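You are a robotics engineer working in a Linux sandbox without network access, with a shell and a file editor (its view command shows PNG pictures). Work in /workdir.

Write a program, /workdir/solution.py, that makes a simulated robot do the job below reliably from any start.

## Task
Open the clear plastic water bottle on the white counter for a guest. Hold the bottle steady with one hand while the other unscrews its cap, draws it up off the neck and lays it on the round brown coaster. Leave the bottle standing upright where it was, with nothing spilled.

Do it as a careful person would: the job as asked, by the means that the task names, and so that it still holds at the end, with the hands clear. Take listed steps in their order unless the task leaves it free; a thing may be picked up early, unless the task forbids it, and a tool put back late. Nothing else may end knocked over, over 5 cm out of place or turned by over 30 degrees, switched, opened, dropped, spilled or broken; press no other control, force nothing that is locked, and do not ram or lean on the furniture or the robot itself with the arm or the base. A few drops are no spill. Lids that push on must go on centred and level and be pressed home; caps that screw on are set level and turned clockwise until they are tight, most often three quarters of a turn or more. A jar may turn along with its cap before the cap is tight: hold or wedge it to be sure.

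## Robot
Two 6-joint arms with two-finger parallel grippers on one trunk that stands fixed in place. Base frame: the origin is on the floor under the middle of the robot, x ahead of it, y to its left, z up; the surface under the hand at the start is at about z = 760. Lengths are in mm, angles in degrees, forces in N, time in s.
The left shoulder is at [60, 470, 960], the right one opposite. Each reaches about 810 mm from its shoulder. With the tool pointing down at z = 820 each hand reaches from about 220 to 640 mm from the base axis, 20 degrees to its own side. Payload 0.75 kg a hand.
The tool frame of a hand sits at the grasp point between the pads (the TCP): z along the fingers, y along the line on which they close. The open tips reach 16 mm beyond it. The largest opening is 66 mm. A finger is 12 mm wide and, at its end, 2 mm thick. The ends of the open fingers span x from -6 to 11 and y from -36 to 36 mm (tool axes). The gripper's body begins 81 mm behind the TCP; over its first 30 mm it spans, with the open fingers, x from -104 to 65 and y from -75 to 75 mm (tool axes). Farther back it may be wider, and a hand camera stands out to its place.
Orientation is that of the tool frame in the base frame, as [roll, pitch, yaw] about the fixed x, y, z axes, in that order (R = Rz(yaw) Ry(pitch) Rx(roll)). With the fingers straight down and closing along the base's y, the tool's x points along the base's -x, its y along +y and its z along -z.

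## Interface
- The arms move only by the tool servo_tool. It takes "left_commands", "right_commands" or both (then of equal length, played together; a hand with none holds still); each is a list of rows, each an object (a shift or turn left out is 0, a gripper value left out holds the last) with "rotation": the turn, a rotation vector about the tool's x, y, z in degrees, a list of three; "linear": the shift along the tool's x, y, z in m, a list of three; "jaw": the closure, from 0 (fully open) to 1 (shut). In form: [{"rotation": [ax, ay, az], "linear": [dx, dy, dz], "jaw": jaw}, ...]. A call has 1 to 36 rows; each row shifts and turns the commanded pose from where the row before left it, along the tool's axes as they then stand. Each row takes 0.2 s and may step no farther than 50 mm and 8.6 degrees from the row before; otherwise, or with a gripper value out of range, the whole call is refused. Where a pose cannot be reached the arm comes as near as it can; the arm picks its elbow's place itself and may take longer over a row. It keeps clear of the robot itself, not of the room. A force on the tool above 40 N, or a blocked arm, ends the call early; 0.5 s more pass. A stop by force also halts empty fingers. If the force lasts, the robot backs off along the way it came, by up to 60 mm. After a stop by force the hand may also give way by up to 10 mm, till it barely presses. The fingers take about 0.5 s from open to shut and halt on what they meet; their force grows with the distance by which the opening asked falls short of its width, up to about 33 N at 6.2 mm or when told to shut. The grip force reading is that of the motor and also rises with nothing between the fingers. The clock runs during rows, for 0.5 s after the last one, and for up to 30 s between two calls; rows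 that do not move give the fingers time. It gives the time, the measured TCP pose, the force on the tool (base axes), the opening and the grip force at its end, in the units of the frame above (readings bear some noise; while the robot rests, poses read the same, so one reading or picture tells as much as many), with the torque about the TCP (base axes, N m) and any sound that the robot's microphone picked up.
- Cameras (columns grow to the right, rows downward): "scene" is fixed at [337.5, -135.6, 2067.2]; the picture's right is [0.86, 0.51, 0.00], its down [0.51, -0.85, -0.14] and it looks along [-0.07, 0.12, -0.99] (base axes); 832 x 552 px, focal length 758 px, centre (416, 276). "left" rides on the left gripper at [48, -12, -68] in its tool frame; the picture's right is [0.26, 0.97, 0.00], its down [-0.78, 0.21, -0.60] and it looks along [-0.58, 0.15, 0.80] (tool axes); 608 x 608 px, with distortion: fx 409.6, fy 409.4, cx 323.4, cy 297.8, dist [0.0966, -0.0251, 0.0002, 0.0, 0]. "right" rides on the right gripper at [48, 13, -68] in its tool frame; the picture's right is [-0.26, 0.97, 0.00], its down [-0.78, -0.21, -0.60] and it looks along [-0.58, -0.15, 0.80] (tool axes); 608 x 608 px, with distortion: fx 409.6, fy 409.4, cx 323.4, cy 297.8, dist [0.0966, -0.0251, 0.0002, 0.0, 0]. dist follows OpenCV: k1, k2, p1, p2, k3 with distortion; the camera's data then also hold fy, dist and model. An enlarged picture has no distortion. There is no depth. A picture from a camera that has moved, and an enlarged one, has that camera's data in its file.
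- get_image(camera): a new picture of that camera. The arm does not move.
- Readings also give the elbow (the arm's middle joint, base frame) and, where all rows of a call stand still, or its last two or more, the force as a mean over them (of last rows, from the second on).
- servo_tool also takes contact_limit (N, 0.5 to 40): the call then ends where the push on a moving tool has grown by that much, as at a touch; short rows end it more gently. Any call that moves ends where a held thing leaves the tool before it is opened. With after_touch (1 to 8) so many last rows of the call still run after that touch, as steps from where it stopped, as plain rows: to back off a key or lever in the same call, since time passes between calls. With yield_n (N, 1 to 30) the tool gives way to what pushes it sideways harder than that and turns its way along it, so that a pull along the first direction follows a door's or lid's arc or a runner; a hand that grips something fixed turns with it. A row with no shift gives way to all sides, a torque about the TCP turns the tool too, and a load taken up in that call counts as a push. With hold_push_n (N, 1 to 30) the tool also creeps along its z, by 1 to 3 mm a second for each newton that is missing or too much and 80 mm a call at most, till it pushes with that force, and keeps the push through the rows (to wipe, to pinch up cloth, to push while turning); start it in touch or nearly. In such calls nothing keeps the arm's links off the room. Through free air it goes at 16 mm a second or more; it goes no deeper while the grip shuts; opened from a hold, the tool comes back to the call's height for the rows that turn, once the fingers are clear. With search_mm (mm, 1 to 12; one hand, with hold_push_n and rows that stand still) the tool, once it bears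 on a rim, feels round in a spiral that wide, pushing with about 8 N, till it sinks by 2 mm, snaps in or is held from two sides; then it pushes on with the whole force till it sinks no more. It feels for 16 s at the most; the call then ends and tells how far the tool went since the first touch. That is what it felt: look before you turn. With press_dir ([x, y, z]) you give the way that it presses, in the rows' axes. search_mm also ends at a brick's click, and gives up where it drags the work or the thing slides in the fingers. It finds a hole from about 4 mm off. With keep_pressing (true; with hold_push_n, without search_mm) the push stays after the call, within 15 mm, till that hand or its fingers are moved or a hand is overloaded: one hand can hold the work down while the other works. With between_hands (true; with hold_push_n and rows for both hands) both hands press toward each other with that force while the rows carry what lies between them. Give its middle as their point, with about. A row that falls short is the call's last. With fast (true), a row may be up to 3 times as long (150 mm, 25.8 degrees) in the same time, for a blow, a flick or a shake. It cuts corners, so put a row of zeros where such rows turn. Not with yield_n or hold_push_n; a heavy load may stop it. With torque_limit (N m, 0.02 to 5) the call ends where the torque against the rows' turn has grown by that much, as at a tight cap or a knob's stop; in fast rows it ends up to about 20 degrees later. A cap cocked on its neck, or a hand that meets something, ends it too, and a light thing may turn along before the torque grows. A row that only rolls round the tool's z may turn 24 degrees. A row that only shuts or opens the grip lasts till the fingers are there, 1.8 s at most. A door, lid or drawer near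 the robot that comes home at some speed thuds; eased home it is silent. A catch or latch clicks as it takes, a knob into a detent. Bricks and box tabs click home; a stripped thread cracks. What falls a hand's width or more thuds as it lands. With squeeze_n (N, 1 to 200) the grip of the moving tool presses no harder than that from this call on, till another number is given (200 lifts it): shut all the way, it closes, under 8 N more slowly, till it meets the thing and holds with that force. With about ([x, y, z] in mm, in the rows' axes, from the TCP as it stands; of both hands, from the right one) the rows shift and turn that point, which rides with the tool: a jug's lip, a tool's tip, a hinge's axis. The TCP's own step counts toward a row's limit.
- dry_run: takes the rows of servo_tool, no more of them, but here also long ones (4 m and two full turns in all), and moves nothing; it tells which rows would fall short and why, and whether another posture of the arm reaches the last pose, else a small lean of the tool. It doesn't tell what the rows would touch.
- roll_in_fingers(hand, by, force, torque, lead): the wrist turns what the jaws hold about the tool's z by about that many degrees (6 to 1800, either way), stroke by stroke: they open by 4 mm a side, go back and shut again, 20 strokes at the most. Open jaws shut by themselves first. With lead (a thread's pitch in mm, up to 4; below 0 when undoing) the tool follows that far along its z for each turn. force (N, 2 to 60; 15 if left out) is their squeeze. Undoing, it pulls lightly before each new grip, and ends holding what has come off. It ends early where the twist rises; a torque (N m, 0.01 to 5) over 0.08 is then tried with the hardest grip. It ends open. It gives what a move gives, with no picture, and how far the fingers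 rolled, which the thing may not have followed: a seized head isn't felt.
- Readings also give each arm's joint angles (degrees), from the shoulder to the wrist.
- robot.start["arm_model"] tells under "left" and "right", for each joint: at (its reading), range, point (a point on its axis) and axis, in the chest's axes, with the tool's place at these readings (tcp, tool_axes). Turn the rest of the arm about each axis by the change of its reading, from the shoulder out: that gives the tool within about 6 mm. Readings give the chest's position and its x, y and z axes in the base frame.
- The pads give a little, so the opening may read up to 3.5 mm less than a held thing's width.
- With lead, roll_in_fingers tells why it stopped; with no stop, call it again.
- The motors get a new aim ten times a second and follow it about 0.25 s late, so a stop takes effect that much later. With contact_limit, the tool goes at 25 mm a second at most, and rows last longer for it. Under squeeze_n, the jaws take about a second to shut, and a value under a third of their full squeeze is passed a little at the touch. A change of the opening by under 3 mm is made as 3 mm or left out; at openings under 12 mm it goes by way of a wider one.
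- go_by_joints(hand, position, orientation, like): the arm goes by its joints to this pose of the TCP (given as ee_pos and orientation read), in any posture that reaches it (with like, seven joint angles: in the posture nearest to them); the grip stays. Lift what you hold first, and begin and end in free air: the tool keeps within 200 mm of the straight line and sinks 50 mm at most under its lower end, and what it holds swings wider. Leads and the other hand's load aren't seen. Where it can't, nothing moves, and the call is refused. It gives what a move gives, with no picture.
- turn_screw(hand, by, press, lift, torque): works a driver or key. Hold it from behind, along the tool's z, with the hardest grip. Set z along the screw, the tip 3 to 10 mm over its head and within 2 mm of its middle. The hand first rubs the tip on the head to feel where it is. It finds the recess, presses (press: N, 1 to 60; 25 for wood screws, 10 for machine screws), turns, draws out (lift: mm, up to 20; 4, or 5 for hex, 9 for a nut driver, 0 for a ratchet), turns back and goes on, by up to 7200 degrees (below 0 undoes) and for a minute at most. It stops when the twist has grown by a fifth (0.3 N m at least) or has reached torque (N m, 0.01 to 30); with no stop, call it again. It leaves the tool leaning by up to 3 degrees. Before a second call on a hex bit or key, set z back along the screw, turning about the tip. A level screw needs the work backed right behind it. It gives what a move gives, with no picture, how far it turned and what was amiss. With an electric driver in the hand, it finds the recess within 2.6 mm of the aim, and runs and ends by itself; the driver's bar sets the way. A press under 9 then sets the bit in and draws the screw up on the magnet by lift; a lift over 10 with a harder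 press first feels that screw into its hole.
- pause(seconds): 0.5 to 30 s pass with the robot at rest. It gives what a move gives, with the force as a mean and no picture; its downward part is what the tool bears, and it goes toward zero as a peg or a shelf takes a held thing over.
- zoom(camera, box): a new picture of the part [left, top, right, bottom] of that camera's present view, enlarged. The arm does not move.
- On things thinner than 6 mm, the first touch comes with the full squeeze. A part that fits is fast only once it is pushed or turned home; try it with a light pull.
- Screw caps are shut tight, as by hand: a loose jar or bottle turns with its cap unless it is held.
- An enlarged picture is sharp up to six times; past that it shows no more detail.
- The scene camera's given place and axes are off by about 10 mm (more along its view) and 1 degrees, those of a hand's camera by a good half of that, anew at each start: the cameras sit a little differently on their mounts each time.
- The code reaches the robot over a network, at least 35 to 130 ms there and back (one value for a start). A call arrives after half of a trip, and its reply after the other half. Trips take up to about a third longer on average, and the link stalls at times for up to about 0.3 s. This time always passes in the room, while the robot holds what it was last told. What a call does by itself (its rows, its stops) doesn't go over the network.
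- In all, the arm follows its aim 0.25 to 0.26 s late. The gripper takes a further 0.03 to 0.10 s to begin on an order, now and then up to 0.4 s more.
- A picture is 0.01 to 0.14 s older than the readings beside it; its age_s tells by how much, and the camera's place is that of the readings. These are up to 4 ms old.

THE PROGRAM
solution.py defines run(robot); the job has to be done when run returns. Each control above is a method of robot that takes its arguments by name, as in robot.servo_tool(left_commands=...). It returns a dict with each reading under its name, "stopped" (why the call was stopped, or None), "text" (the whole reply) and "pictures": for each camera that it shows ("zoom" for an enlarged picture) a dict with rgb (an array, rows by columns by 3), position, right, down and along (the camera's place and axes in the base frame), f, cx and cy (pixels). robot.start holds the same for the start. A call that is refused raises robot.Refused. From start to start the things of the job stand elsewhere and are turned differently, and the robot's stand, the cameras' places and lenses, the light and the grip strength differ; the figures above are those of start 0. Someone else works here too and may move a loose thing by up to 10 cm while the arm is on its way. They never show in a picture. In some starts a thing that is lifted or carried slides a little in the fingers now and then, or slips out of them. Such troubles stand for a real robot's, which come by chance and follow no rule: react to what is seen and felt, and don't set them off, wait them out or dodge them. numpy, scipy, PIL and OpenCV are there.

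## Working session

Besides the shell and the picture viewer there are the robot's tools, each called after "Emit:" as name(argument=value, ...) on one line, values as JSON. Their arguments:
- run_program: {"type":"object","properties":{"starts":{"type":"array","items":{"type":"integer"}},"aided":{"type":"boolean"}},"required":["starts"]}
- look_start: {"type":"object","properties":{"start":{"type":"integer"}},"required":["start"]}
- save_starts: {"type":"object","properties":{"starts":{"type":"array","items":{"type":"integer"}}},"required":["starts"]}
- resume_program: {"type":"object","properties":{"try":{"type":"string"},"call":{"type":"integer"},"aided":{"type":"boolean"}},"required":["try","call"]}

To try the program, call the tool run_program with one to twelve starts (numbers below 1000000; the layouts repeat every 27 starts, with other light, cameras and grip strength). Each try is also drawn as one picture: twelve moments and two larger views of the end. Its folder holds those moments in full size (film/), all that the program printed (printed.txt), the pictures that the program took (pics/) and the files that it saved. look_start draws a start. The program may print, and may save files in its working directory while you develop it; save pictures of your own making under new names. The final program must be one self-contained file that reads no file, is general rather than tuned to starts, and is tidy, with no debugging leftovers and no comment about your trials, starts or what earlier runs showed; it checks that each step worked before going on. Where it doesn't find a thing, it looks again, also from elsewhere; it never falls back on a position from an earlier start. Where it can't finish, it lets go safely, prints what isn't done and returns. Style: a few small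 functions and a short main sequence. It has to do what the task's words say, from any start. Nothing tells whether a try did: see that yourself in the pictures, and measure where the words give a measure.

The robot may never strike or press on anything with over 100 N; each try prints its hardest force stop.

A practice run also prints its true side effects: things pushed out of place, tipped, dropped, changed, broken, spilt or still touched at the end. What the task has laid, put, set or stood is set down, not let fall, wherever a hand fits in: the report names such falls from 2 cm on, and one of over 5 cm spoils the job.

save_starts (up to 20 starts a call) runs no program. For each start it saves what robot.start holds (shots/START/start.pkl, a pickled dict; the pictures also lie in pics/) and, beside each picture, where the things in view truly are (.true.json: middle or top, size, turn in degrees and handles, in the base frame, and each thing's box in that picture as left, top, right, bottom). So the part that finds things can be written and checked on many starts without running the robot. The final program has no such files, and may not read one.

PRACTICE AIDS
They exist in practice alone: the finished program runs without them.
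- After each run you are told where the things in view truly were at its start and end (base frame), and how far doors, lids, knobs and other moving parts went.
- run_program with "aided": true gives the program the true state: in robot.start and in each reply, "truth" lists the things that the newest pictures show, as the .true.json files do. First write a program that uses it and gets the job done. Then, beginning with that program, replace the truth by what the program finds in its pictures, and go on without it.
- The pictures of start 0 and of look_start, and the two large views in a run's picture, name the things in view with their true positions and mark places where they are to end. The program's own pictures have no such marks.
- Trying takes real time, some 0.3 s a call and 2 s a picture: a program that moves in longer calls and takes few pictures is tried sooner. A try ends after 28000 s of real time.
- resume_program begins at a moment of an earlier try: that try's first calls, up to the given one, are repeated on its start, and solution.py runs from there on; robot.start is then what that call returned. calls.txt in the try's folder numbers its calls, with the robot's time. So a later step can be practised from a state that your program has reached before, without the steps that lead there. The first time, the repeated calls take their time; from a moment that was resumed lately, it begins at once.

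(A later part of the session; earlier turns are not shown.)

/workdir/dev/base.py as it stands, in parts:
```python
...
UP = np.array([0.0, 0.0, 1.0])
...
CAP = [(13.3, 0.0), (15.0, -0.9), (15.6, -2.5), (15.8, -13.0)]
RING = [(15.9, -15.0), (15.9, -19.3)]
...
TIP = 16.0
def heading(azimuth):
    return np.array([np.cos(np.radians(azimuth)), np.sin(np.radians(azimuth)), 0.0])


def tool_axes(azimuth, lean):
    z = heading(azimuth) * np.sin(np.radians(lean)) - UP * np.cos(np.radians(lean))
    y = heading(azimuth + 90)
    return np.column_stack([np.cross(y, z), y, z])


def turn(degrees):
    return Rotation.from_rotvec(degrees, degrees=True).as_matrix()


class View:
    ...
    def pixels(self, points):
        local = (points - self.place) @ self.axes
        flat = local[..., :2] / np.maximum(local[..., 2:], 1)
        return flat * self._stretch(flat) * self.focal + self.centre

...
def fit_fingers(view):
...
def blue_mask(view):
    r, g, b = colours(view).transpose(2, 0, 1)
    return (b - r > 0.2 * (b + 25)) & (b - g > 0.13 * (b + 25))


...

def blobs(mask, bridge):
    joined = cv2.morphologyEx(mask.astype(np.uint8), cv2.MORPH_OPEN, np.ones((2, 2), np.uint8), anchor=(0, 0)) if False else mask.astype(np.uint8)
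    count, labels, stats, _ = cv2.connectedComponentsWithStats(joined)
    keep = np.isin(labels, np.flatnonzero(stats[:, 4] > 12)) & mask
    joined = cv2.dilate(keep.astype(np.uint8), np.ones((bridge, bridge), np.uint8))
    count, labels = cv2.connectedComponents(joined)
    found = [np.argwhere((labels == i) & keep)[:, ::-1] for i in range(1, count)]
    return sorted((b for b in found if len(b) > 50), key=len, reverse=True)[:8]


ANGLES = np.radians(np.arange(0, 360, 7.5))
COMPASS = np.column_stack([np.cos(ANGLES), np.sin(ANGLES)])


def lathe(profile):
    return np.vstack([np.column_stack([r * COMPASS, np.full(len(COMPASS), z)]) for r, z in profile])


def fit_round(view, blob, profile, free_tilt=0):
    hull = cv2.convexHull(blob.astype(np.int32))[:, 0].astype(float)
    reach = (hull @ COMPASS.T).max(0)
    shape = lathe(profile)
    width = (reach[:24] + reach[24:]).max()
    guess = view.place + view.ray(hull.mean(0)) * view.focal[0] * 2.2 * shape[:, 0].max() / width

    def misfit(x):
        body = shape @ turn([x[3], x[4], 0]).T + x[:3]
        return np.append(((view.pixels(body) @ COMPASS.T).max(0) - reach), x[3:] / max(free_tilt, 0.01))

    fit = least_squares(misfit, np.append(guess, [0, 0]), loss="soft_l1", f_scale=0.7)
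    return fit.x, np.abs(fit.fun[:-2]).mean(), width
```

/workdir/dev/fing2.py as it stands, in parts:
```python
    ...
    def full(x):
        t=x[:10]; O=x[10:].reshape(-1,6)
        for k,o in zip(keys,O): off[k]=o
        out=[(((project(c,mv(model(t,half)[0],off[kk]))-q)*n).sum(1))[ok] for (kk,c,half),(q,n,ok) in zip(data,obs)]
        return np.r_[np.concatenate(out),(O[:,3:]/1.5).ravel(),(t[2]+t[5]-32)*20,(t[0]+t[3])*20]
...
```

View /tmp/a.png

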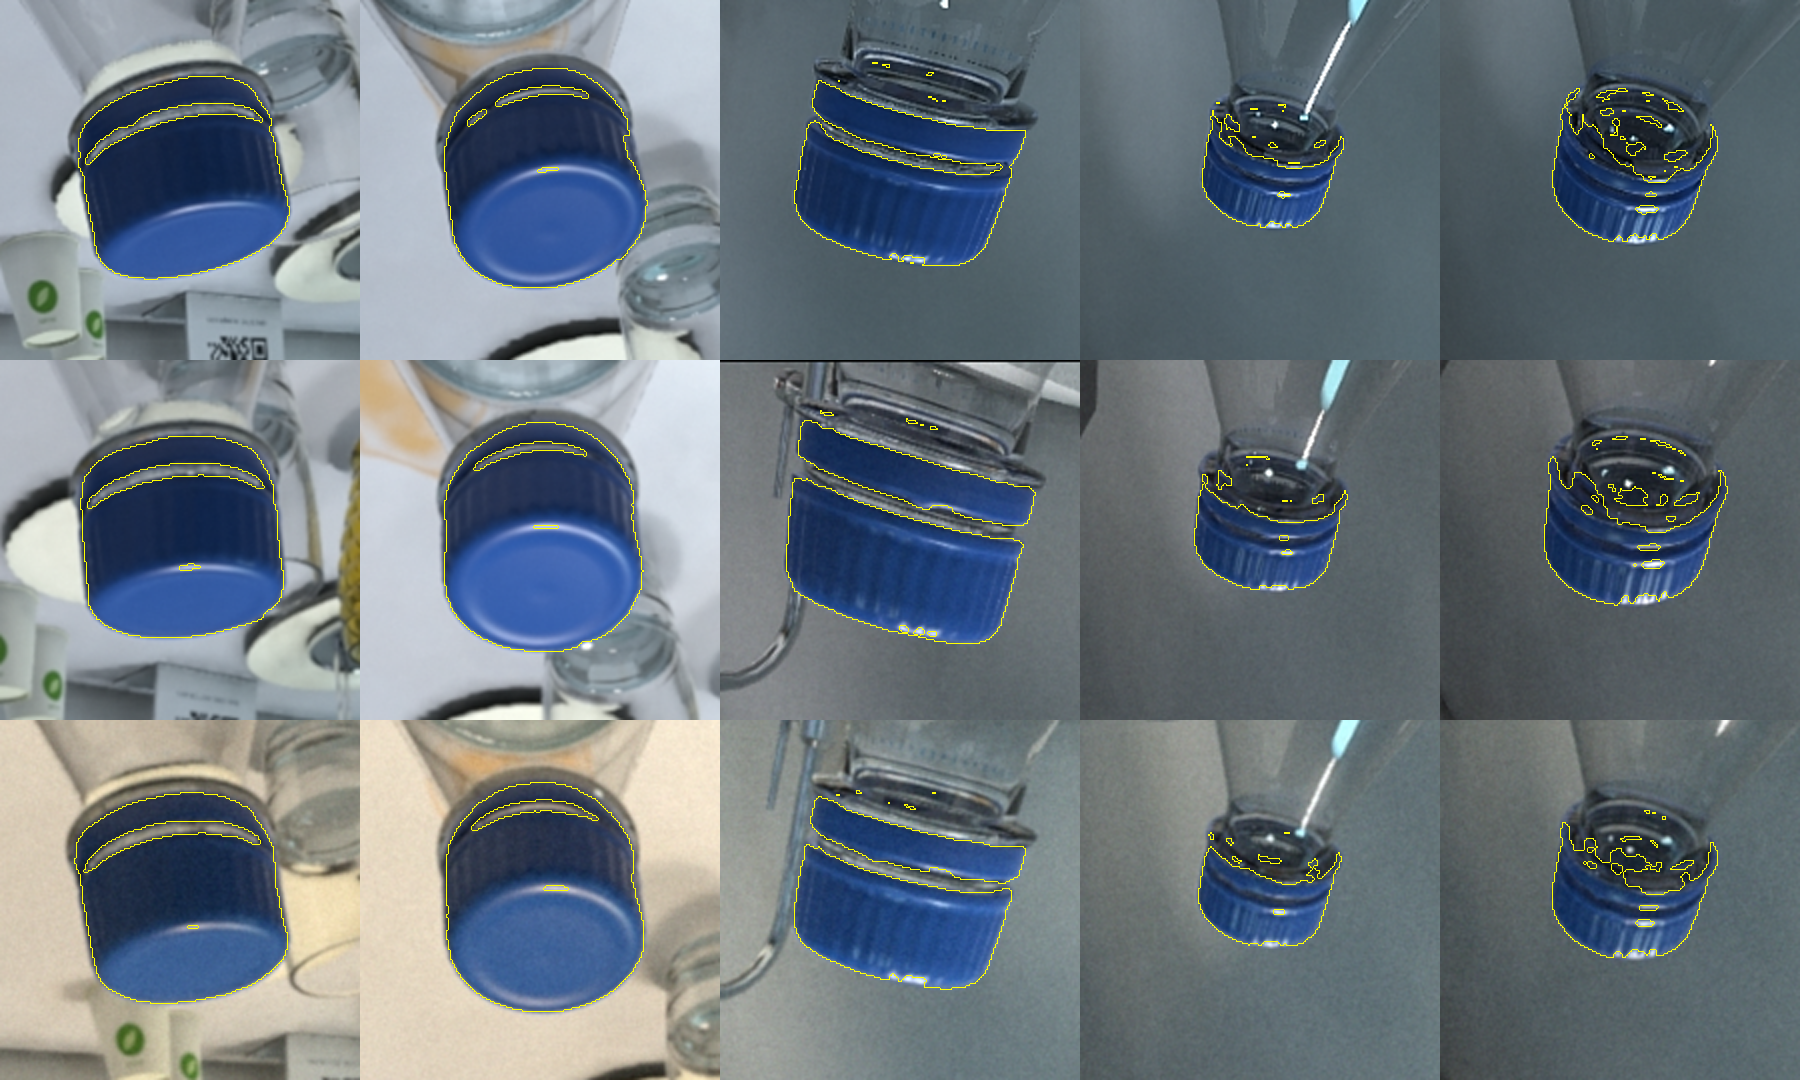

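```bash
cd /workdir; python3 - <<'E'
s=open('dev/base.py').read()
a=s.index('def blobs'); 
s=s[:a]+'''def blobs(mask, bridge):
    _, labels, stats, _ = cv2.connectedComponentsWithStats(mask.astype(np.uint8))
    keep = (stats[:, cv2.CC_STAT_AREA] > 25)[labels] & mask
    count, labels = cv2.connectedComponents(cv2.dilate(keep.astype(np.uint8), np.ones((bridge, bridge), np.uint8)))
    found = [np.argwhere((labels == i) & keep)[:, ::-1] for i in range(1, count)]
    return sorted((b for b in found if len(b) > 50), key=len, reverse=True)[:8]


ANGLES = np.radians(np.arange(0, 360, 7.5))
COMPASS = np.column_stack([np.cos(ANGLES), np.sin(ANGLES)])


def lathe(profile):
    return np.vstack([np.column_stack([r * COMPASS, np.full(len(COMPASS), z)]) for r, z in profile])


def fit_cap(view, blob, tilt, tilt_freedom=0.01, gap_freedom=0.01):
    hull = cv2.convexHull(blob.astype(np.int32))[:, 0].astype(float)
    reach = (hull @ COMPASS.T).max(0)
    cap, ring = lathe(CAP), lathe(RING)
    width = (reach[:24] + reach[24:]).max()
    ray = view.ray(hull.mean(0))
    guess = view.place + ray * view.focal[0] * 35 / width
    weight = np.ones(len(COMPASS))
    if ray[2] > 0.25:
        down = view.pixels(guess - UP) - view.pixels(guess)
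        weight = COMPASS @ down < 0.15 * np.linalg.norm(down)

    def misfit(x):
        body = np.vstack([cap, ring - UP * x[5]]) @ turn([x[3], x[4], 0]).T + x[:3]
        return np.r_[((view.pixels(body) @ COMPASS.T).max(0) - reach) * weight, (x[3:5] - tilt[:2]) / tilt_freedom, x[5] / gap_freedom]

    fit = least_squares(misfit, np.r_[guess, tilt[:2], 0], loss="soft_l1", f_scale=0.7)
    return fit.x, np.abs(fit.fun[:-3]).sum() / weight.sum() / width


class Arm:
    def __init__(self, robot, side, shared):
        self.robot, self.side, self.shared = robot, side, shared
        self.aim = self.pose
        self.shoulder = np.add(robot.start["arm_model"][side]["point"][1], robot.start["chest position"])
        pos, axes = self.pose
        view = View(robot.start["pictures"][side])
        view = View(view.picture, axes.T @ (view.place - pos), axes.T @ view.axes)
        error, quality = fit_fingers(view)
        self.eye = turn(error[3:]).T @ (view.place - error[:3]), turn(error[3:]).T @ view.axes
        self.tilt = np.zeros(3)

    def read(self, name):
        return self.shared[f"{self.side}_{name}"]

    @property
    def pose(self):
        return np.array(self.read("ee_pos")), Rotation.from_euler("xyz", self.read("orientation"), degrees=True).as_matrix()

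    def play(self, rows, **options):
        for first in range(0, len(rows), 36):
            self.shared.update(self.robot.servo_tool(**{f"{self.side}_commands": rows[first:first + 36]}, **options))
            if self.shared["stopped"]:
                self.aim = self.pose
                return False
        return True

    def follow(self, aims, speed=25, spin=6, **options):
        rows = []
        for pos, axes in aims:
            shift = pos - self.aim[0]
            twist = Rotation.from_matrix(self.aim[1].T @ axes).as_rotvec(degrees=True)
            count = int(max(np.linalg.norm(shift) / speed, np.linalg.norm(twist) / spin)) + 1
            for i in range(count):
                step = (self.aim[1] @ turn(twist * i / count)).T @ shift / count
                rows.append({"linear": (step / 1000).tolist(), "rotation": (twist / count).tolist()})
            self.aim = pos, axes
        return self.play(rows, **options)

    def move(self, pos, axes, **options):
        now, facing = self.pose
        return self.follow([(self.aim[0] + pos - now, axes @ facing.T @ self.aim[1])], **options)

    def settle(self, pos, axes, within=1.2, tries=8, **options):
        for _ in range(tries):
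            miss = pos - self.pose[0]
            if np.abs(miss).max() < within:
                break
            extra = np.where(np.abs(miss) > within, np.sign(miss) * np.clip(2.2 - np.abs(miss), 0, None), 0)
            if not self.move(pos + extra, axes, **options):
                return False
        return np.abs(pos - self.pose[0]).max() < within + 2

    def jaws(self, jaw, **options):
        self.play([{"jaw": jaw}, {}], **options)

    def swing_to(self, pos, axes, like):
        with warnings.catch_warnings():
            warnings.simplefilter("ignore")
            angles = Rotation.from_matrix(axes).as_euler("xyz", degrees=True)
        self.shared.update(self.robot.go_by_joints(hand=self.side, position=pos.tolist(), orientation=angles.tolist(), like=like))
        self.aim = pos, axes

    def look(self):
        picture = self.robot.get_image(camera=self.side)["pictures"][self.side]
        pos, axes = self.pose
        return View(picture, pos + axes @ self.eye[0], axes @ self.eye[1])

    def bearing(self, point):
        return np.degrees(np.arctan2(*(point - self.shoulder)[1::-1]))


def grip_pose(top, tilt, azimuth, lean, above=0.0):
    axes = tool_axes(azimuth, lean)
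    offset = UP * (above - 9.5) + 5 * np.sin(np.radians(lean)) * (heading(azimuth) + UP) - TIP * axes[:, 2]
    return top + turn(tilt) @ offset, turn(tilt) @ axes
'''
open('dev/base.py','w').write(s)
E
cat > dev/spy.py <<'E'


class Spy:
    def __init__(self, robot):
        self._r, self._f, self._n, self._pics = robot, open("log.txt", "w"), 0, []
        self.start, self.Refused = robot.start, robot.Refused
        np.set_printoptions(precision=1, suppress=True, linewidth=200)

    def note(self, *a):
        print("   #", *a, file=self._f, flush=True)

    def __getattr__(self, name):
        def call(**kw):
            self._n += 1
            try:
                r = getattr(self._r, name)(**kw)
            except self.Refused as e:
                self.note("REFUSED", name, e)
                raise
            s = f"{self._n} {name[:5]} "
            for k, v in kw.items():
                s += f"{k[0]}x{len(v)}{' jaw=%.2f' % v[0]['jaw'] if 'jaw' in v[0] else ''} " if k.endswith("commands") else f"{v} " if k in ("camera", "hand") else "" if isinstance(v, list) else f"{k}={v} "
            for h in ("left", "right"):
                if (h + "_commands" in kw or kw.get("hand") == h) and h + "_ee_pos" in r:
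                    s += f"t={r['time']:.0f} p={np.array(r[h + '_ee_pos'])} F={np.round(r[h + '_wrist_force']).astype(int)} Tz={r[h + '_torque'][2]} o={r[h + '_opening']} g={r[h + '_finger_force']} "
            for t in r.get("truth", []):
                if t["name"] in ("lid", "water bottle"):
                    s += f"| {t['name'][0]} {np.array(t['centre']).astype(int)} y{t['yaw']:.0f} t{t['tilt']} "
            if r.get("stopped"):
                s += f" STOP {r['stopped']}"
            extra = [l for l in r.get("text", "").split("\n") if l and not l.startswith(("time", "left_", "right_", "chest", "taken", "left joints", "right joints"))]
            print(s, *extra, file=self._f, flush=True)
            return r
        return call
E
cat > dev/e3.py <<'E'


def run(robot):
    robot = Spy(robot); note = robot.note
    T = {t['name']: np.array(t['centre']) for t in robot.start['truth']}
    top = T['lid'] + [0, 0, 6.3]
    shared = dict(robot.start)
    holder, turner = Arm(robot, 'left', shared), Arm(robot, 'right', shared)
    def see(arm, tf=0.01, gf=0.01, tilt=None):
        v = arm.look()
        fits = [fit_cap(v, b, arm.tilt if tilt is None else tilt, tf, gf) for b in blobs(blue_mask(v), 31)]
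        x, e = min(fits, key=lambda f: f[1] + np.linalg.norm(f[0][:3] - top) / 5000)
        note('cap', arm.side, x[:3], 'tilt', x[3:5], 'gap', x[5].round(1), 'e', e.round(4))
        return x[:3], np.r_[x[3:5], 0], x[5]
    az = holder.bearing(top) - 8
    R = tool_axes(az, 90)
    holder.swing_to(top + UP * 60 - heading(az) * 120, R, [-az, 0, 0, 135, 0, -55, 0])
    holder.move(top + UP * 25 - heading(az) * 80, R)
    c, holder.tilt, _ = see(holder, 10)
    R = turn(holder.tilt) @ R; up = turn(holder.tilt) @ UP
    holder.move(c - up * 51 - R[:, 2] * 60, R)
    c, _, _ = see(holder)
    holder.settle(c - up * 51 - R[:, 2] * 25, R, 2)
    c, _, _ = see(holder)
    holder.settle(c - up * 51, R, speed=8)
    c, _, _ = see(holder)
    holder.jaws(1)
    c, _, _ = see(holder)
    lean = 40; mid = turner.bearing(top)
    azs = mid + np.array([-30, -5, 20, 45])
    turner.move(*grip_pose(top, turner.tilt, azs[0], lean, 60))
    c, tilt, _ = see(turner, 10)
    turner.move(*grip_pose(c, tilt, azs[0], lean, 25))
    route = []
    for a in azs:
        if route:
            p0, R0 = grip_pose(c, tilt, a, lean, 25); pp, RR = grip_pose(c, tilt, last, lean, 25)
            turner.follow([(turner.aim[0] + p0 - pp, R0 @ RR.T @ turner.aim[1])])
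        last = a
        c, tilt, _ = see(turner, 10, tilt=tilt)
        p, Rg = grip_pose(c, tilt, a, lean); now, facing = turner.pose
        route.append((turner.aim[0] + p - now, Rg @ facing.T @ turner.aim[1], c, tilt))
        note('lag', now - turner.aim[0])
    c0, tilt = route[0][2:]
    c = c0
    for k in range(10):
        turner.move(*grip_pose(c, tilt, azs[0], lean, 25))
        c, _, gap = see(turner, gf=30, tilt=tilt)
        turner.settle(*grip_pose(c, tilt, azs[0], lean), speed=8)
        c, _, gap = see(turner, gf=30, tilt=tilt)
        turner.settle(*grip_pose(c, tilt, azs[0], lean), speed=8)
        turner.jaws(1)
        if k == 0:
            turner.look(); holder.look()
        for p, Rg, _, _ in route[1:]:
            turner.follow([(p + c - c0, Rg)], spin=4)
        turner.look(); robot.get_image(camera='scene')
        turner.jaws(0)
        turner.move(turner.pose[0] + UP * 25, turner.pose[1])
E
cat dev/base.py dev/spy.py dev/e3.py > solution.py
```

```text
(no output)
```

Emit:
run_program(starts=[26], aided=true)

```text
start 26: the program crashed; ended at 59 s after 59 calls; force stops 0; side effects: spare water tipped; spare water was pushed out of place; picture: runs/005_start26/film.png
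truly, at the start (base frame, mm): water bottle middle [437.0, -42.0, 866.0], turned -118.0 degrees; coaster middle [342.0, -220.0, 763.0], turned -107.0 degrees; lid middle [437.0, -42.0, 970.0], turned -118.0 degrees; used clear glass middle [600.0, 180.0, 819.0], turned 0.0 degrees
truly, at the end (base frame, mm): water bottle middle [427.0, -194.0, 792.0], turned 72.0 degrees; lid middle [526.0, -226.0, 792.0], turned -109.0 degrees; used clear glass middle [600.0, 180.0, 819.0], turned 0.0 degrees; round tray middle [730.0, -200.0, 772.0], turned 0.0 degrees; amber glass middle [590.0, 320.0, 821.0], turned 20.0 degrees
Traceback (most recent call last):
  File "solution.py", line 312, in run
    c, _, gap = see(turner, gf=30, tilt=tilt)
                ~~~^^^^^^^^^^^^^^^^^^^^^^^^^^
  File "solution.py", line 276, in see
    x, e = min(fits, key=lambda f: f[1] + np.linalg.norm(f[0][:3] - top) / 5000)
           ~~~^^^^^^^^^^^^^^^^^^^^^^^^^^^^^^^^^^^^^^^^^^^^^^^^^^^^^^^^^^^^^^^^^^
ValueError: min() iterable argument is empty
```

```bash
cd /workdir; cut -c1-190 runs/005_start26/log.txt
```

```text
1 go_by left t=4 p=[ 381.9   60.7 1016.3] F=[ 10 -13  -6] Tz=0.15 o=66.0 g=0.1 | w [437 -42 866] y-118 t0 | l [437 -42 970] y-118 t0 
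2 servo lx2 t=5 p=[ 394.9   34.8 1012.8] F=[-7 11  4] Tz=0.02 o=66.0 g=0.1 | w [437 -42 866] y-118 t0 | l [437 -42 970] y-118 t0 
3 get_i left | w [437 -42 866] y-118 t0 | l [437 -42 970] y-118 t0 
   # cap left [444.2 -37.1 992. ] tilt [-6.5 -1. ] gap 0.0 e 0.0036
4 servo lx4 t=6 p=[415.9   8.9 935.7] F=[-8  9  7] Tz=-0.04 o=66.0 g=0.1 | w [437 -42 866] y-118 t0 | l [437 -42 970] y-118 t0 
5 get_i left | w [437 -42 866] y-118 t0 | l [437 -42 970] y-118 t0 
   # cap left [443.1 -28.4 988.6] tilt [-6.5 -1. ] gap 0.0 e 0.0064
6 servo lx2 t=8 p=[432.  -12.3 934.1] F=[-9 12  6] Tz=-0.14 o=66.0 g=0.0 | w [437 -42 866] y-118 t0 | l [437 -42 970] y-118 t0 
7 get_i left | w [437 -42 866] y-118 t0 | l [437 -42 970] y-118 t0 
   # cap left [442.1 -28.8 987. ] tilt [-6.5 -1. ] gap 0.0 e 0.0065
8 servo lx4 t=9 p=[445.2 -35.1 936.5] F=[-11  13   6] Tz=-0.03 o=66.0 g=0.1 | w [437 -42 866] y-118 t0 | l [437 -42 970] y-118 t0 
9 servo lx1 t=10 p=[444.3 -36.2 936.7] F=[-2  3  7] Tz=-0.06 o=66.0 g=0.0 | w [437 -42 866] y-118 t0 | l [437 -42 970] y-118 t0 
10 servo lx1 t=10 p=[442.6 -34.9 935. ] F=[ 6 -6  2] Tz=-0.01 o=66.0 g=0.0 | w [437 -42 866] y-118 t0 | l [437 -42 970] y-118 t0 
11 servo lx1 t=11 p=[442.  -34.4 932.1] F=[ 5 -6 -1] Tz=0.03 o=66.0 g=0.1 | w [437 -42 866] y-118 t0 | l [437 -42 970] y-118 t0 
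12 servo lx1 t=12 p=[441.5 -34.5 930.5] F=[ 5 -7 -6] Tz=-0.01 o=66.0 g=0.1 | w [437 -42 866] y-118 t0 | l [437 -42 970] y-118 t0 
13 servo lx1 t=13 p=[442.6 -33.6 930.2] F=[-2  3 -4] Tz=0.11 o=66.0 g=0.0 | w [437 -42 866] y-118 t0 | l [437 -42 970] y-118 t0 
14 servo lx1 t=14 p=[443.4 -34.2 933.8] F=[-3  2 -4] Tz=0.13 o=66.0 g=0.0 | w [437 -42 866] y-118 t0 | l [437 -42 970] y-118 t0 
15 servo lx1 t=14 p=[443.6 -34.1 934.2] F=[-3  4 -6] Tz=-0.03 o=66.0 g=0.1 | w [437 -42 866] y-118 t0 | l [437 -42 970] y-118 t0 
16 get_i left | w [437 -42 866] y-118 t0 | l [437 -42 970] y-118 t0 
   # cap left [441.8 -29.7 986.7] tilt [-6.5 -1. ] gap 0.0 e 0.0064
17 servo lx2 jaw=1.00 t=16 p=[443.5 -34.6 935.3] F=[-2  4  0] Tz=-0.02 o=44.9 g=32.4 | w [438 -42 867] y-118 t0 | l [439 -41 970] y-118 t0 
18 get_i left | w [438 -42 867] y-117 t0 | l [439 -41 970] y-117 t0 
   # cap left [443.1 -29.1 986.5] tilt [-6.5 -1. ] gap 0.0 e 0.0065
19 servo rx8 t=18 p=[ 429.4  -45.5 1050.5] F=[2 1 6] Tz=-0.17 o=66.0 g=0.1 | w [438 -42 867] y-117 t1 | l [439 -42 970] y-117 t1 
20 get_i right | w [438 -42 867] y-117 t1 | l [439 -42 970] y-117 t1 
   # cap right [469.7 -53.5 957. ] tilt [-1.7 51.6] gap -0.0 e 0.0203
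21 servo rx9 t=20 p=[472.4 -51.5 990.6] F=[-6 -5  0] Tz=-0.04 o=66.0 g=0.1 | w [438 -42 867] y-117 t1 | l [439 -42 970] y-117 t1  right hand out of reach, approached as far as the arm can: r
22 get_i right | w [438 -42 867] y-117 t1 | l [439 -42 970] y-117 t1 
   # cap right [448.8 -52.7 953.5] tilt [-0.3 50.8] gap -0.0 e 0.0187
   # lag [-18.5   2.1  16.8]
23 servo rx5 t=22 p=[475.2 -54.2 970.3] F=[28 23  5] Tz=0.13 o=66.0 g=0.0 | w [438 -42 867] y-116 t0 | l [438 -42 970] y-116 t0 
24 get_i right | w [438 -42 867] y-116 t0 | l [438 -42 970] y-116 t0 
   # cap right [452.8 -50.8 976.4] tilt [21.2 59.3] gap -0.0 e 0.0178
   # lag [-16.7   2.   -2.3]
25 servo rx5 t=24 p=[472.9 -48.9 973.7] F=[22 18  1] Tz=-0.17 o=66.0 g=0.1 | w [434 -45 867] y-116 t2 | l [431 -49 971] y-116 t2 
26 get_i right | w [434 -45 867] y-116 t2 | l [431 -49 971] y-116 t2 
   # cap right [446.7 -57.  977.2] tilt [33.1 63.1] gap -0.0 e 0.0161
   # lag [-20.    8.5   3.8]
27 servo rx5 t=26 p=[472.  -44.3 982.5] F=[ 8 12  0] Tz=-0.47 o=66.0 g=0.0 | w [431 -48 868] y-115 t4 | l [427 -54 971] y-115 t4 
28 get_i right | w [431 -48 868] y-115 t4 | l [427 -54 971] y-115 t4 
   # cap right [441.  -60.4 984.9] tilt [34.6 46. ] gap -0.0 e 0.0189
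   # lag [-22.2  12.6  15.3]
29 servo rx14 t=29 p=[475.8 -66.  984.7] F=[-22 -20  -8] Tz=-0.06 o=66.0 g=0.0 | w [438 -43 867] y-111 t2 | l [440 -44 971] y-111 t2 
30 get_i right | w [438 -43 867] y-111 t2 | l [440 -44 971] y-111 t2 
   # cap right [450.1 -52.6 981.5] tilt [-0.3 50.8] gap -7.3 e 0.042
31 servo rx4 t=31 p=[457.1 -57.6 986.9] F=[2 1 4] Tz=-0.11 o=66.0 g=0.0 | w [438 -43 867] y-111 t2 | l [441 -44 971] y-111 t2  right hand out of reach, approached as far as the arm can: row 
32 servo rx1 t=32 p=[455.6 -59.  983.1] F=[-12 -11  -2] Tz=-0.12 o=66.0 g=0.0 | w [438 -43 867] y-111 t2 | l [441 -44 971] y-111 t2  right hand out of reach, approached as far as the arm can
33 servo rx2 t=33 p=[453.5 -58.5 978.9] F=[4 3 2] Tz=0.05 o=66.0 g=0.1 | w [438 -43 867] y-111 t2 | l [441 -44 971] y-111 t2  right hand out of reach, approached as far as the arm can: row 1
34 servo rx2 t=33 p=[451.9 -58.8 976. ] F=[-6 -5 -4] Tz=-0.13 o=66.0 g=0.0 | w [438 -43 867] y-111 t2 | l [441 -44 971] y-111 t2  right hand out of reach, approached as far as the arm can: r
35 servo rx2 t=34 p=[450.5 -58.9 980.3] F=[-7 -7 -3] Tz=-0.19 o=66.0 g=0.0 | w [438 -43 867] y-111 t2 | l [441 -44 971] y-111 t2  right hand out of reach, approached as far as the arm can: r
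36 servo rx2 t=35 p=[449.8 -58.6 980. ] F=[4 4 0] Tz=-0.02 o=66.0 g=0.0 | w [438 -43 867] y-111 t2 | l [441 -44 971] y-111 t2  right hand out of reach, approached as far as the arm can: row 
37 servo rx2 t=36 p=[447.8 -58.9 971.8] F=[12 11  1] Tz=0.05 o=66.0 g=0.1 | w [438 -43 867] y-111 t2 | l [441 -44 971] y-111 t2  right hand out of reach, approached as far as the arm can: ro
38 servo rx3 t=37 p=[444.6 -58.  985. ] F=[-5 -4 -2] Tz=-0.08 o=66.0 g=0.1 | w [438 -43 867] y-111 t2 | l [441 -44 971] y-111 t2  right hand out of reach, approached as far as the arm can: r
39 get_i right | w [438 -43 867] y-111 t2 | l [441 -44 971] y-111 t2 
   # cap right [449.2 -50.7 980.9] tilt [-0.3 50.8] gap -9.9 e 0.0607
40 servo rx2 t=38 p=[443.4 -58.  996.1] F=[-6 -6 -1] Tz=-0.08 o=66.0 g=0.1 | w [438 -43 867] y-111 t2 | l [441 -44 971] y-111 t2  right hand out of reach, approached as far as the arm can: r
41 servo rx2 t=38 p=[443.1 -57.5 992.2] F=[-6 -4  0] Tz=-0.13 o=66.0 g=0.0 | w [438 -43 867] y-111 t2 | l [441 -43 971] y-111 t2  right hand out of reach, approached as far as the arm can: r
42 servo rx2 t=39 p=[444.  -57.9 993.6] F=[0 0 3] Tz=0.05 o=66.0 g=0.1 | w [438 -43 867] y-111 t2 | l [441 -43 971] y-111 t2  right hand out of reach, approached as far as the arm can: row 1
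43 servo rx2 t=40 p=[444.8 -57.9 984.5] F=[ 1  2 -1] Tz=0.08 o=66.0 g=0.0 | w [438 -43 867] y-111 t2 | l [441 -43 971] y-111 t2  right hand out of reach, approached as far as the arm can: ro
44 servo rx2 t=41 p=[444.8 -57.9 973.7] F=[ 7  6 -4] Tz=0.14 o=66.0 g=0.0 | w [438 -43 867] y-111 t2 | l [441 -43 971] y-111 t2  right hand out of reach, approached as far as the arm can: ro
45 servo rx3 t=42 p=[444.5 -58.4 992.6] F=[-3 -2 -2] Tz=-0.1 o=66.0 g=0.0 | w [438 -43 867] y-111 t2 | l [441 -43 971] y-111 t2  right hand out of reach, approached as far as the arm can: ro
46 servo rx1 t=42 p=[442.5 -57.8 990.7] F=[ 1  1 -1] Tz=0.04 o=66.0 g=0.1 | w [438 -43 867] y-111 t2 | l [441 -43 971] y-111 t2  right hand out of reach, approached as far as the arm can: ro
47 servo rx2 t=43 p=[443.2 -57.1 981.5] F=[ 4  5 -4] Tz=0.08 o=66.0 g=0.2 | w [438 -43 867] y-111 t2 | l [441 -43 971] y-111 t2  right hand out of reach, approached as far as the arm can: ro
48 servo rx2 jaw=1.00 t=44 p=[441.3 -56.8 990.2] F=[-6 -2 -5] Tz=-0.09 o=31.7 g=33.1 | w [437 -43 872] y-110 t2 | l [440 -46 975] y-110 t2 
49 get_i right | w [437 -43 872] y-110 t2 | l [440 -46 975] y-110 t2 
50 get_i left | w [437 -43 872] y-110 t2 | l [440 -46 976] y-110 t2 
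51 servo rx11 t=48 p=[ 413.2 -101.2  960.9] F=[17 28 10] Tz=0.13 o=32.2 g=33.0 | w [407 -34 863] y-110 t33 | l [409 -90 950] y-106 t33 
52 servo rx8 t=50 p=[ 417.3 -132.5  938.4] F=[ 2  0 -1] Tz=0.18 o=32.1 g=32.9 | w [398 -44 854] y-160 t46 | l [ 407 -119  926] y-82 t46  STOP stopped in row 7 (left hand): the held thing lef
53 servo rx10 t=53 p=[465.8 -80.9 992. ] F=[-22 -10  -1] Tz=-0.26 o=32.3 g=33.2 | w [383 -63 900] y-72 t40 | l [450 -64 980] y-13 t40 
54 get_i right | w [384 -63 900] y-71 t40 | l [451 -63 980] y-13 t40 
55 get_i scene | w [384 -63 900] y-71 t40 | l [451 -63 980] y-13 t40 
56 servo rx2 jaw=0.00 t=54 p=[466.  -80.2 999.3] F=[-22  -9   2] Tz=-0.27 o=66.0 g=0.0 | w [ 428 -191  792] y72 t90 | l [ 527 -224  792] y-109 t90  heard: thud
57 servo rx2 t=55 p=[ 467.5  -79.7 1003.5] F=[-3  0 -6] Tz=-0.31 o=66.0 g=0.2 | w [ 426 -195  792] y72 t90 | l [ 525 -227  792] y-109 t90 
58 servo rx16 t=58 p=[ 469.1  -58.1 1026.2] F=[3 2 2] Tz=0.08 o=66.0 g=0.1 | w [ 427 -194  792] y72 t90 | l [ 526 -226  792] y-109 t90  right hand out of reach, approached as far as the arm 
59 get_i right | w [ 427 -194  792] y72 t90 | l [ 526 -226  792] y-109 t90 
```

View /workdir/runs/005_start26/film.png

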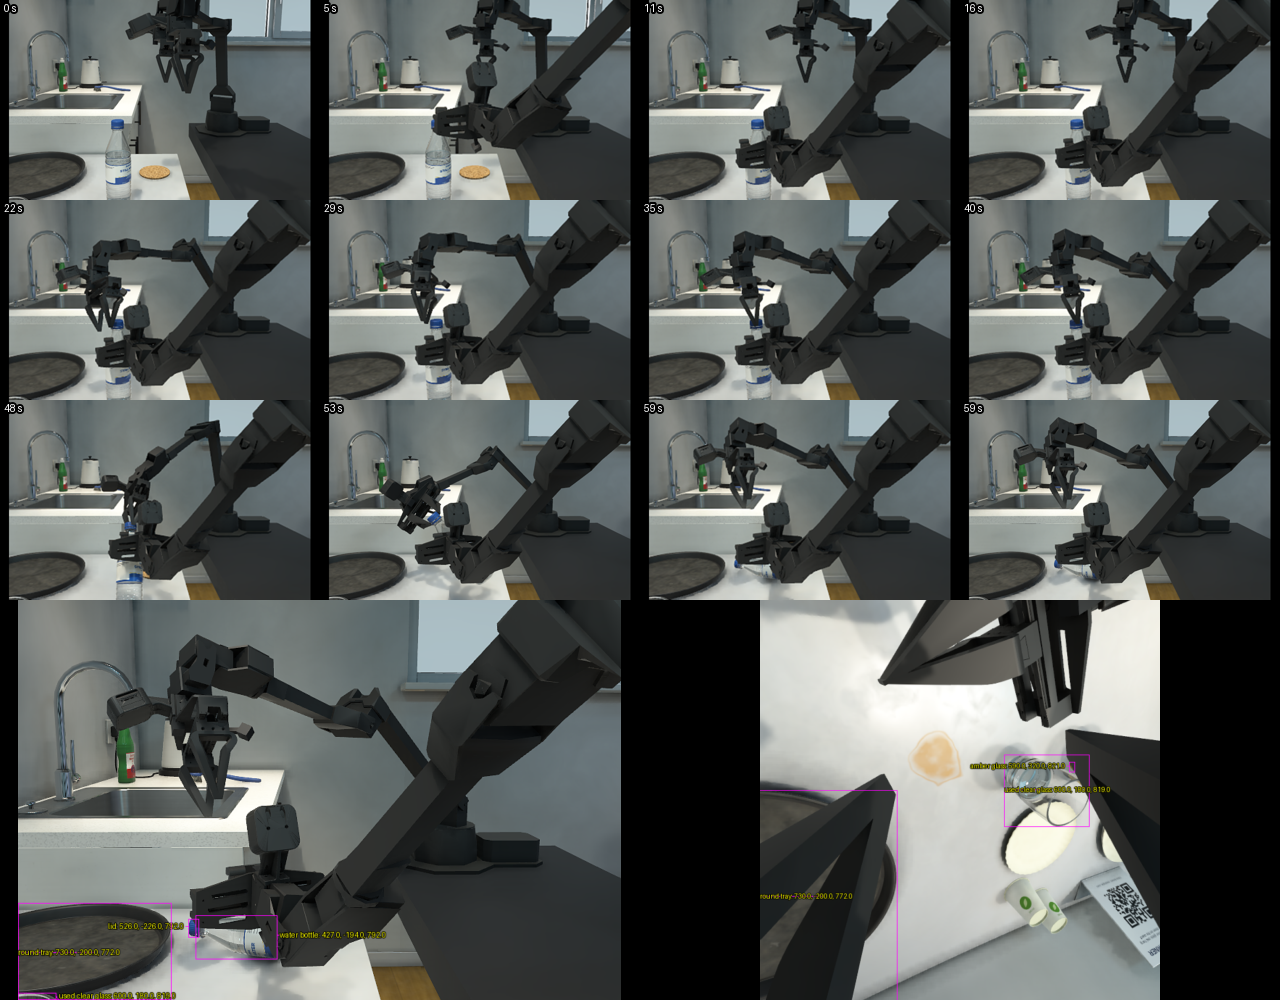

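```bash
cd /workdir; cat > dev/sheet.py <<'E'
import sys,glob
from PIL import Image, ImageDraw
run,size,cols=sys.argv[1],int(sys.argv[2]),int(sys.argv[3])
fs=[f for k in sys.argv[4:] for f in sorted(glob.glob(f'runs/{run}/pics/{k}.png'))]
W=Image.new('RGB',(cols*size,-(-len(fs)//cols)*size))
for i,f in enumerate(fs):
    im=Image.open(f).convert('RGB'); im.thumbnail((size,size)); ImageDraw.Draw(im).text((3,3),f.split('/')[-1],fill=(255,255,0)); W.paste(im,(i%cols*size,i//cols*size))
W.save('/tmp/a.png')
E
ls runs/005_start26/pics | grep png | tr '\n' ' '; python3 dev/sheet.py 005_start26 400 3 '0[12]*_left' '02[0-4]_right' 
```

```text
000_left.png 000_right.png 000_scene.png 003_left.png 006_left.png 008_left.png 018_left.png 021_left.png 023_right.png 025_right.png 028_right.png 030_right.png 032_right.png 035_right.png 045_right.png 056_right.png 057_left.png 062_right.png 063_scene.png 068_right.png 
```

View /tmp/a.png

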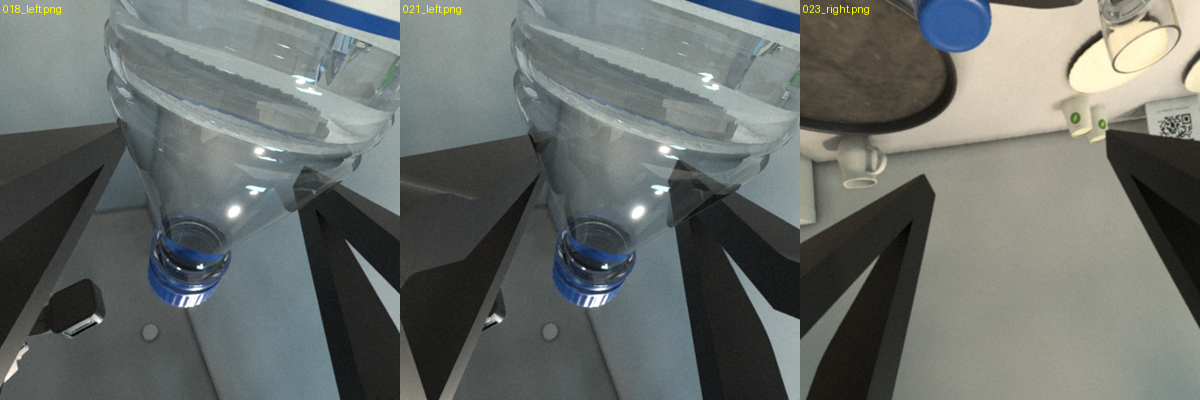

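```bash
cd /workdir; python3 - <<'E'
s=open('dev/base.py').read()
s=s.replace("lean, above=0.0)","lean, back=0.0)").replace("UP * (above - 9.5)","-9.5 * UP").replace("- TIP * axes[:, 2]","- (TIP + back) * axes[:, 2]")
open('dev/base.py','w').write(s)
s=open('dev/e3.py').read()
s=s.replace("        return x[:3], np.r_","        assert e < 0.012 and np.abs(x[3:5]).max() < 12\n        return x[:3], np.r_")
s=s.replace("turner.move(turner.pose[0] + UP * 25, turner.pose[1])","turner.move(turner.pose[0] - turner.pose[1][:, 2] * 25, turner.pose[1])")
s=s.replace("def run(robot):\n    robot = Spy(robot); note","def run(robot):\n    try:\n        go(robot)\n    except AssertionError:\n        print('bad fit')\n\ndef go(robot):\n    robot = Spy(robot); note")
open('dev/e3.py','w').write(s)
E
cat dev/base.py dev/spy.py dev/e3.py > solution.py
```

```text
(no output)
```

Emit:
run_program(starts=[26], aided=true)

```text
start 26: the program ran to its end; ended at 121 s after 125 calls; force stops 0; side effects: spare water is still touched; picture: runs/006_start26/film.png
truly, at the start (base frame, mm): water bottle middle [437.0, -42.0, 866.0], turned -118.0 degrees; coaster middle [342.0, -220.0, 763.0], turned -107.0 degrees; lid middle [437.0, -42.0, 970.0], turned -118.0 degrees; used clear glass middle [600.0, 180.0, 819.0], turned 0.0 degrees
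truly, at the end (base frame, mm): water bottle middle [437.0, -41.0, 867.0], turned -109.0 degrees; lid middle [437.0, -41.0, 973.0], turned 178.0 degrees; used clear glass middle [600.0, 180.0, 819.0], turned 0.0 degrees; round tray middle [730.0, -200.0, 772.0], turned 0.0 degrees
bad fit
```

```bash
cd /workdir; tail -n +25 runs/006_start26/log.txt | grep -v "rx1 \|get_i" | sed 's/servo //; s/ | w / w/; s/ | l / l/' | cut -c1-150; grep -c "rx1 " runs/006_start26/log.txt;  ls runs/006_start26/pics | grep png | sed 's/.png//' | tr '\n' ' '
```

```text
   # cap right [447.2 -53.9 969.4] tilt [-0.5  1.8] gap -0.0 e 0.0051
21 rx3 t=20 p=[423.8 -62.7 991.2] F=[-11 -13  -2] Tz=-0.17 o=66.0 g=0.0 w[438 -41 867] y-117 t0 l[438 -41 970] y-117 t0 
   # cap right [448.2 -52.1 972.6] tilt [-2.   2.3] gap 0.0 e 0.0021
   # lag [-2.5 -2.7  3.7]
23 rx5 t=22 p=[431.4 -67.7 972.6] F=[13 16  1] Tz=0.02 o=66.0 g=0.1 w[438 -41 867] y-117 t0 l[438 -41 970] y-117 t0 
   # cap right [446.5 -47.4 974.3] tilt [-0.7  3.2] gap 0.0 e 0.0032
   # lag [ -0.    0.9 -15. ]
25 rx5 t=23 p=[437.5 -75.3 990.3] F=[-14 -11  -3] Tz=-0.13 o=66.0 g=0.2 w[438 -41 867] y-117 t0 l[438 -41 970] y-117 t0 
   # cap right [442.1 -42.2 978.9] tilt [0.6 1.4] gap 0.0 e 0.006
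   # lag [-2.3 -1.1  3.1]
27 rx5 t=25 p=[447.1 -76.2 990. ] F=[-17 -10  -3] Tz=-0.24 o=66.0 g=0.1 w[438 -41 867] y-117 t0 l[438 -40 970] y-117 t0 
   # cap right [439.6 -41.6 984.4] tilt [1.9 3.2] gap -0.0 e 0.0056
   # lag [-2.5 -0.5  3. ]
29 rx13 t=28 p=[429.4 -60.7 998.8] F=[ -8 -15  -4] Tz=0.13 o=66.0 g=0.1 w[437 -41 867] y-117 t0 l[437 -40 970] y-117 t0 
   # cap right [447.4 -51.5 971.8] tilt [-2.   2.3] gap 0.4 e 0.003
31 rx4 t=30 p=[438.9 -53.4 977.3] F=[-11 -14  -3] Tz=-0.19 o=66.0 g=0.0 w[437 -41 867] y-117 t0 l[437 -40 970] y-117 t0 
   # cap right [447.3 -51.2 973.9] tilt [-2.   2.3] gap -0.0 e 0.0022
42 rx2 jaw=1.00 t=38 p=[439.4 -54.2 980.6] F=[ 9 17  0] Tz=-0.14 o=30.4 g=33.1 w[437 -41 867] y-116 t0 l[437 -41 970] y-116 t0 
45 rx7 t=41 p=[442.8 -51.9 982.7] F=[13 15  1] Tz=-0.19 o=30.4 g=32.8 w[438 -39 867] y-109 t1 l[440 -39 971] y-91 t1 
46 rx7 t=43 p=[441.1 -50.5 986.3] F=[-15 -13   0] Tz=-0.17 o=30.5 g=33.2 w[438 -40 867] y-109 t1 l[439 -40 971] y-68 t1 
47 rx7 t=44 p=[443.1 -49.7 990.8] F=[-16 -10   0] Tz=-0.26 o=30.4 g=32.8 w[437 -40 867] y-109 t1 l[439 -40 971] y-43 t2 
50 rx2 jaw=0.00 t=46 p=[442.3 -48.8 991.1] F=[-14  -9  -3] Tz=-0.18 o=66.0 g=0.1 w[436 -41 867] y-109 t1 l[439 -40 971] y-43 t1 
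52 rx13 t=50 p=[ 423.4  -62.2 1019.9] F=[ -9 -15  -4] Tz=0.14 o=66.0 g=0.2 w[436 -41 867] y-109 t1 l[438 -41 971] y-43 t1 
   # cap right [446.6 -51.9 972. ] tilt [-2.   2.3] gap 0.7 e 0.0048
54 rx6 t=52 p=[438.8 -52.5 978.6] F=[ -9 -12   0] Tz=-0.24 o=66.0 g=0.1 w[436 -41 867] y-109 t1 l[438 -41 971] y-43 t1 
   # cap right [448.  -51.8 974.6] tilt [-2.   2.3] gap 0.3 e 0.004
64 rx2 jaw=1.00 t=60 p=[441.4 -53.9 981.4] F=[ 0 -1 -4] Tz=0.18 o=30.5 g=32.5 w[437 -41 867] y-109 t1 l[438 -41 971] y-43 t1 
65 rx7 t=62 p=[443.  -51.8 983. ] F=[14 16  0] Tz=-0.06 o=30.5 g=33.1 w[437 -40 867] y-109 t1 l[440 -40 972] y-17 t2 
66 rx7 t=64 p=[440.6 -50.2 986.5] F=[-13 -11  -1] Tz=-0.17 o=30.5 g=32.8 w[437 -41 867] y-109 t1 l[438 -41 972] y6 t1 
67 rx7 t=66 p=[442.4 -49.2 991.2] F=[-15 -10   0] Tz=-0.31 o=30.5 g=33.3 w[436 -41 867] y-109 t1 l[438 -41 972] y31 t1 
70 rx2 jaw=0.00 t=67 p=[441.2 -49.2 991.7] F=[-16 -11  -4] Tz=-0.21 o=65.5 g=0.0 w[436 -41 867] y-109 t1 l[438 -41 972] y31 t1 
71 rx2 t=68 p=[445.8 -63.5 990. ] F=[10  8 -4] Tz=-0.25 o=65.5 g=0.0 w[436 -41 867] y-109 t1 l[438 -41 972] y31 t1 
72 rx13 t=71 p=[ 425.3  -61.7 1021. ] F=[ -9 -15  -5] Tz=0.18 o=65.5 g=0.1 w[436 -41 867] y-109 t1 l[438 -41 972] y31 t1 
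   # cap right [446.4 -51.9 972.8] tilt [-2.   2.3] gap 1.7 e 0.0047
74 rx6 t=73 p=[440.1 -51.8 982.5] F=[ -7 -10   0] Tz=0.1 o=65.5 g=0.0 w[436 -41 867] y-109 t1 l[438 -41 972] y31 t1 
   # cap right [448.  -52.2 975.5] tilt [-2.   2.3] gap 1.3 e 0.003
91 rx2 jaw=1.00 t=86 p=[442.8 -53.4 985. ] F=[-7 -7  1] Tz=-0.05 o=30.5 g=33.1 w[436 -41 867] y-109 t1 l[438 -41 972] y31 t1 
92 rx7 t=88 p=[443.2 -51.6 986.3] F=[13 15  2] Tz=-0.06 o=30.5 g=33.1 w[436 -41 867] y-109 t1 l[439 -41 972] y56 t1 
93 rx7 t=90 p=[441.  -49.3 989.9] F=[-14 -12  -1] Tz=-0.19 o=30.5 g=32.8 w[437 -41 867] y-109 t0 l[438 -41 972] y80 t0 
94 rx7 t=92 p=[442.3 -48.  994.6] F=[-16  -9  -2] Tz=-0.3 o=30.5 g=32.5 w[437 -41 867] y-109 t1 l[438 -41 973] y105 t1 
97 rx2 jaw=0.00 t=93 p=[441.4 -48.4 993.4] F=[-15 -10  -2] Tz=-0.19 o=65.5 g=0.1 w[436 -41 867] y-109 t1 l[438 -41 973] y105 t1 
99 rx13 t=97 p=[ 425.   -62.1 1020.8] F=[ -8 -16  -4] Tz=0.12 o=65.5 g=0.1 w[436 -41 867] y-109 t1 l[438 -41 973] y105 t1 
   # cap right [446.2 -52.5 973.5] tilt [-2.   2.3] gap 2.4 e 0.005
101 rx6 t=99 p=[438.9 -51.3 984.5] F=[0 1 5] Tz=-0.15 o=65.5 g=0.1 w[436 -41 867] y-109 t1 l[438 -41 973] y105 t1 
   # cap right [447.9 -52.  976.4] tilt [-2.   2.3] gap 2.1 e 0.0026
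107 rx2 jaw=1.00 t=103 p=[443.5 -53.1 983.3] F=[0 0 3] Tz=-0.13 o=30.5 g=32.9 w[437 -40 867] y-109 t1 l[439 -41 973] y105 t1 
108 rx7 t=105 p=[442.9 -51.5 984.6] F=[14 18  0] Tz=-0.06 o=30.5 g=32.8 w[437 -41 867] y-109 t1 l[438 -41 973] y130 t1 
109 rx7 t=107 p=[440.9 -49.6 988.4] F=[-14 -11  -3] Tz=-0.18 o=30.5 g=32.9 w[437 -41 867] y-109 t0 l[437 -42 973] y153 t1 
110 rx7 t=109 p=[441.6 -47.8 993.5] F=[-16 -11  -2] Tz=-0.21 o=30.5 g=32.4 w[437 -41 867] y-109 t0 l[437 -41 974] y178 t2 
113 rx2 jaw=0.00 t=110 p=[441.6 -48.1 993. ] F=[-16 -12  -3] Tz=-0.21 o=65.5 g=0.1 w[437 -41 867] y-109 t0 l[437 -41 973] y178 t0 
115 rx13 t=114 p=[ 423.9  -62.9 1022.7] F=[ -9 -15  -4] Tz=0.15 o=65.5 g=0.2 w[437 -41 867] y-109 t0 l[437 -41 973] y178 t0 
   # cap right [446.1 -52.2 973.8] tilt [-2.   2.3] gap 3.3 e 0.005
117 rx6 t=116 p=[438.1 -53.7 980. ] F=[-11 -13  -2] Tz=-0.21 o=65.5 g=0.0 w[437 -41 867] y-109 t0 l[437 -41 973] y178 t0 
   # cap right [434.6 -54.6 978. ] tilt [-2.   2.3] gap -8.7 e 0.0386
46
000_left 000_right 000_scene 004_left 006_left 008_left 018_left 021_left 023_right 025_right 028_right 030_right 032_right 035_right 044_right 049_right 050_left 055_right 056_scene 061_right 071_right 078_right 079_scene 084_right 094_right 109_right 110_scene 115_right 120_right 128_right 129_scene 133_right 143_right 
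```

```bash
cd /workdir; python3 - <<'E'
from PIL import Image
W=Image.new('RGB',(1800,900))
for i,n in enumerate(['049_right','128_right','133_right','143_right']):
    W.paste(Image.open(f'runs/006_start26/pics/{n}.png').crop((130,0,580,400)),(i*450,0))
W.paste(Image.open('runs/006_start26/pics/129_scene.png').crop((200,230,420,450)).resize((500,500),Image.LANCZOS),(0,400))
W.paste(Image.open('runs/006_start26/pics/050_left.png').resize((500,500),Image.LANCZOS),(500,400))
W.crop((0,0,1800,900)).save('/tmp/a.png')
E
```

```text
(no output)
```

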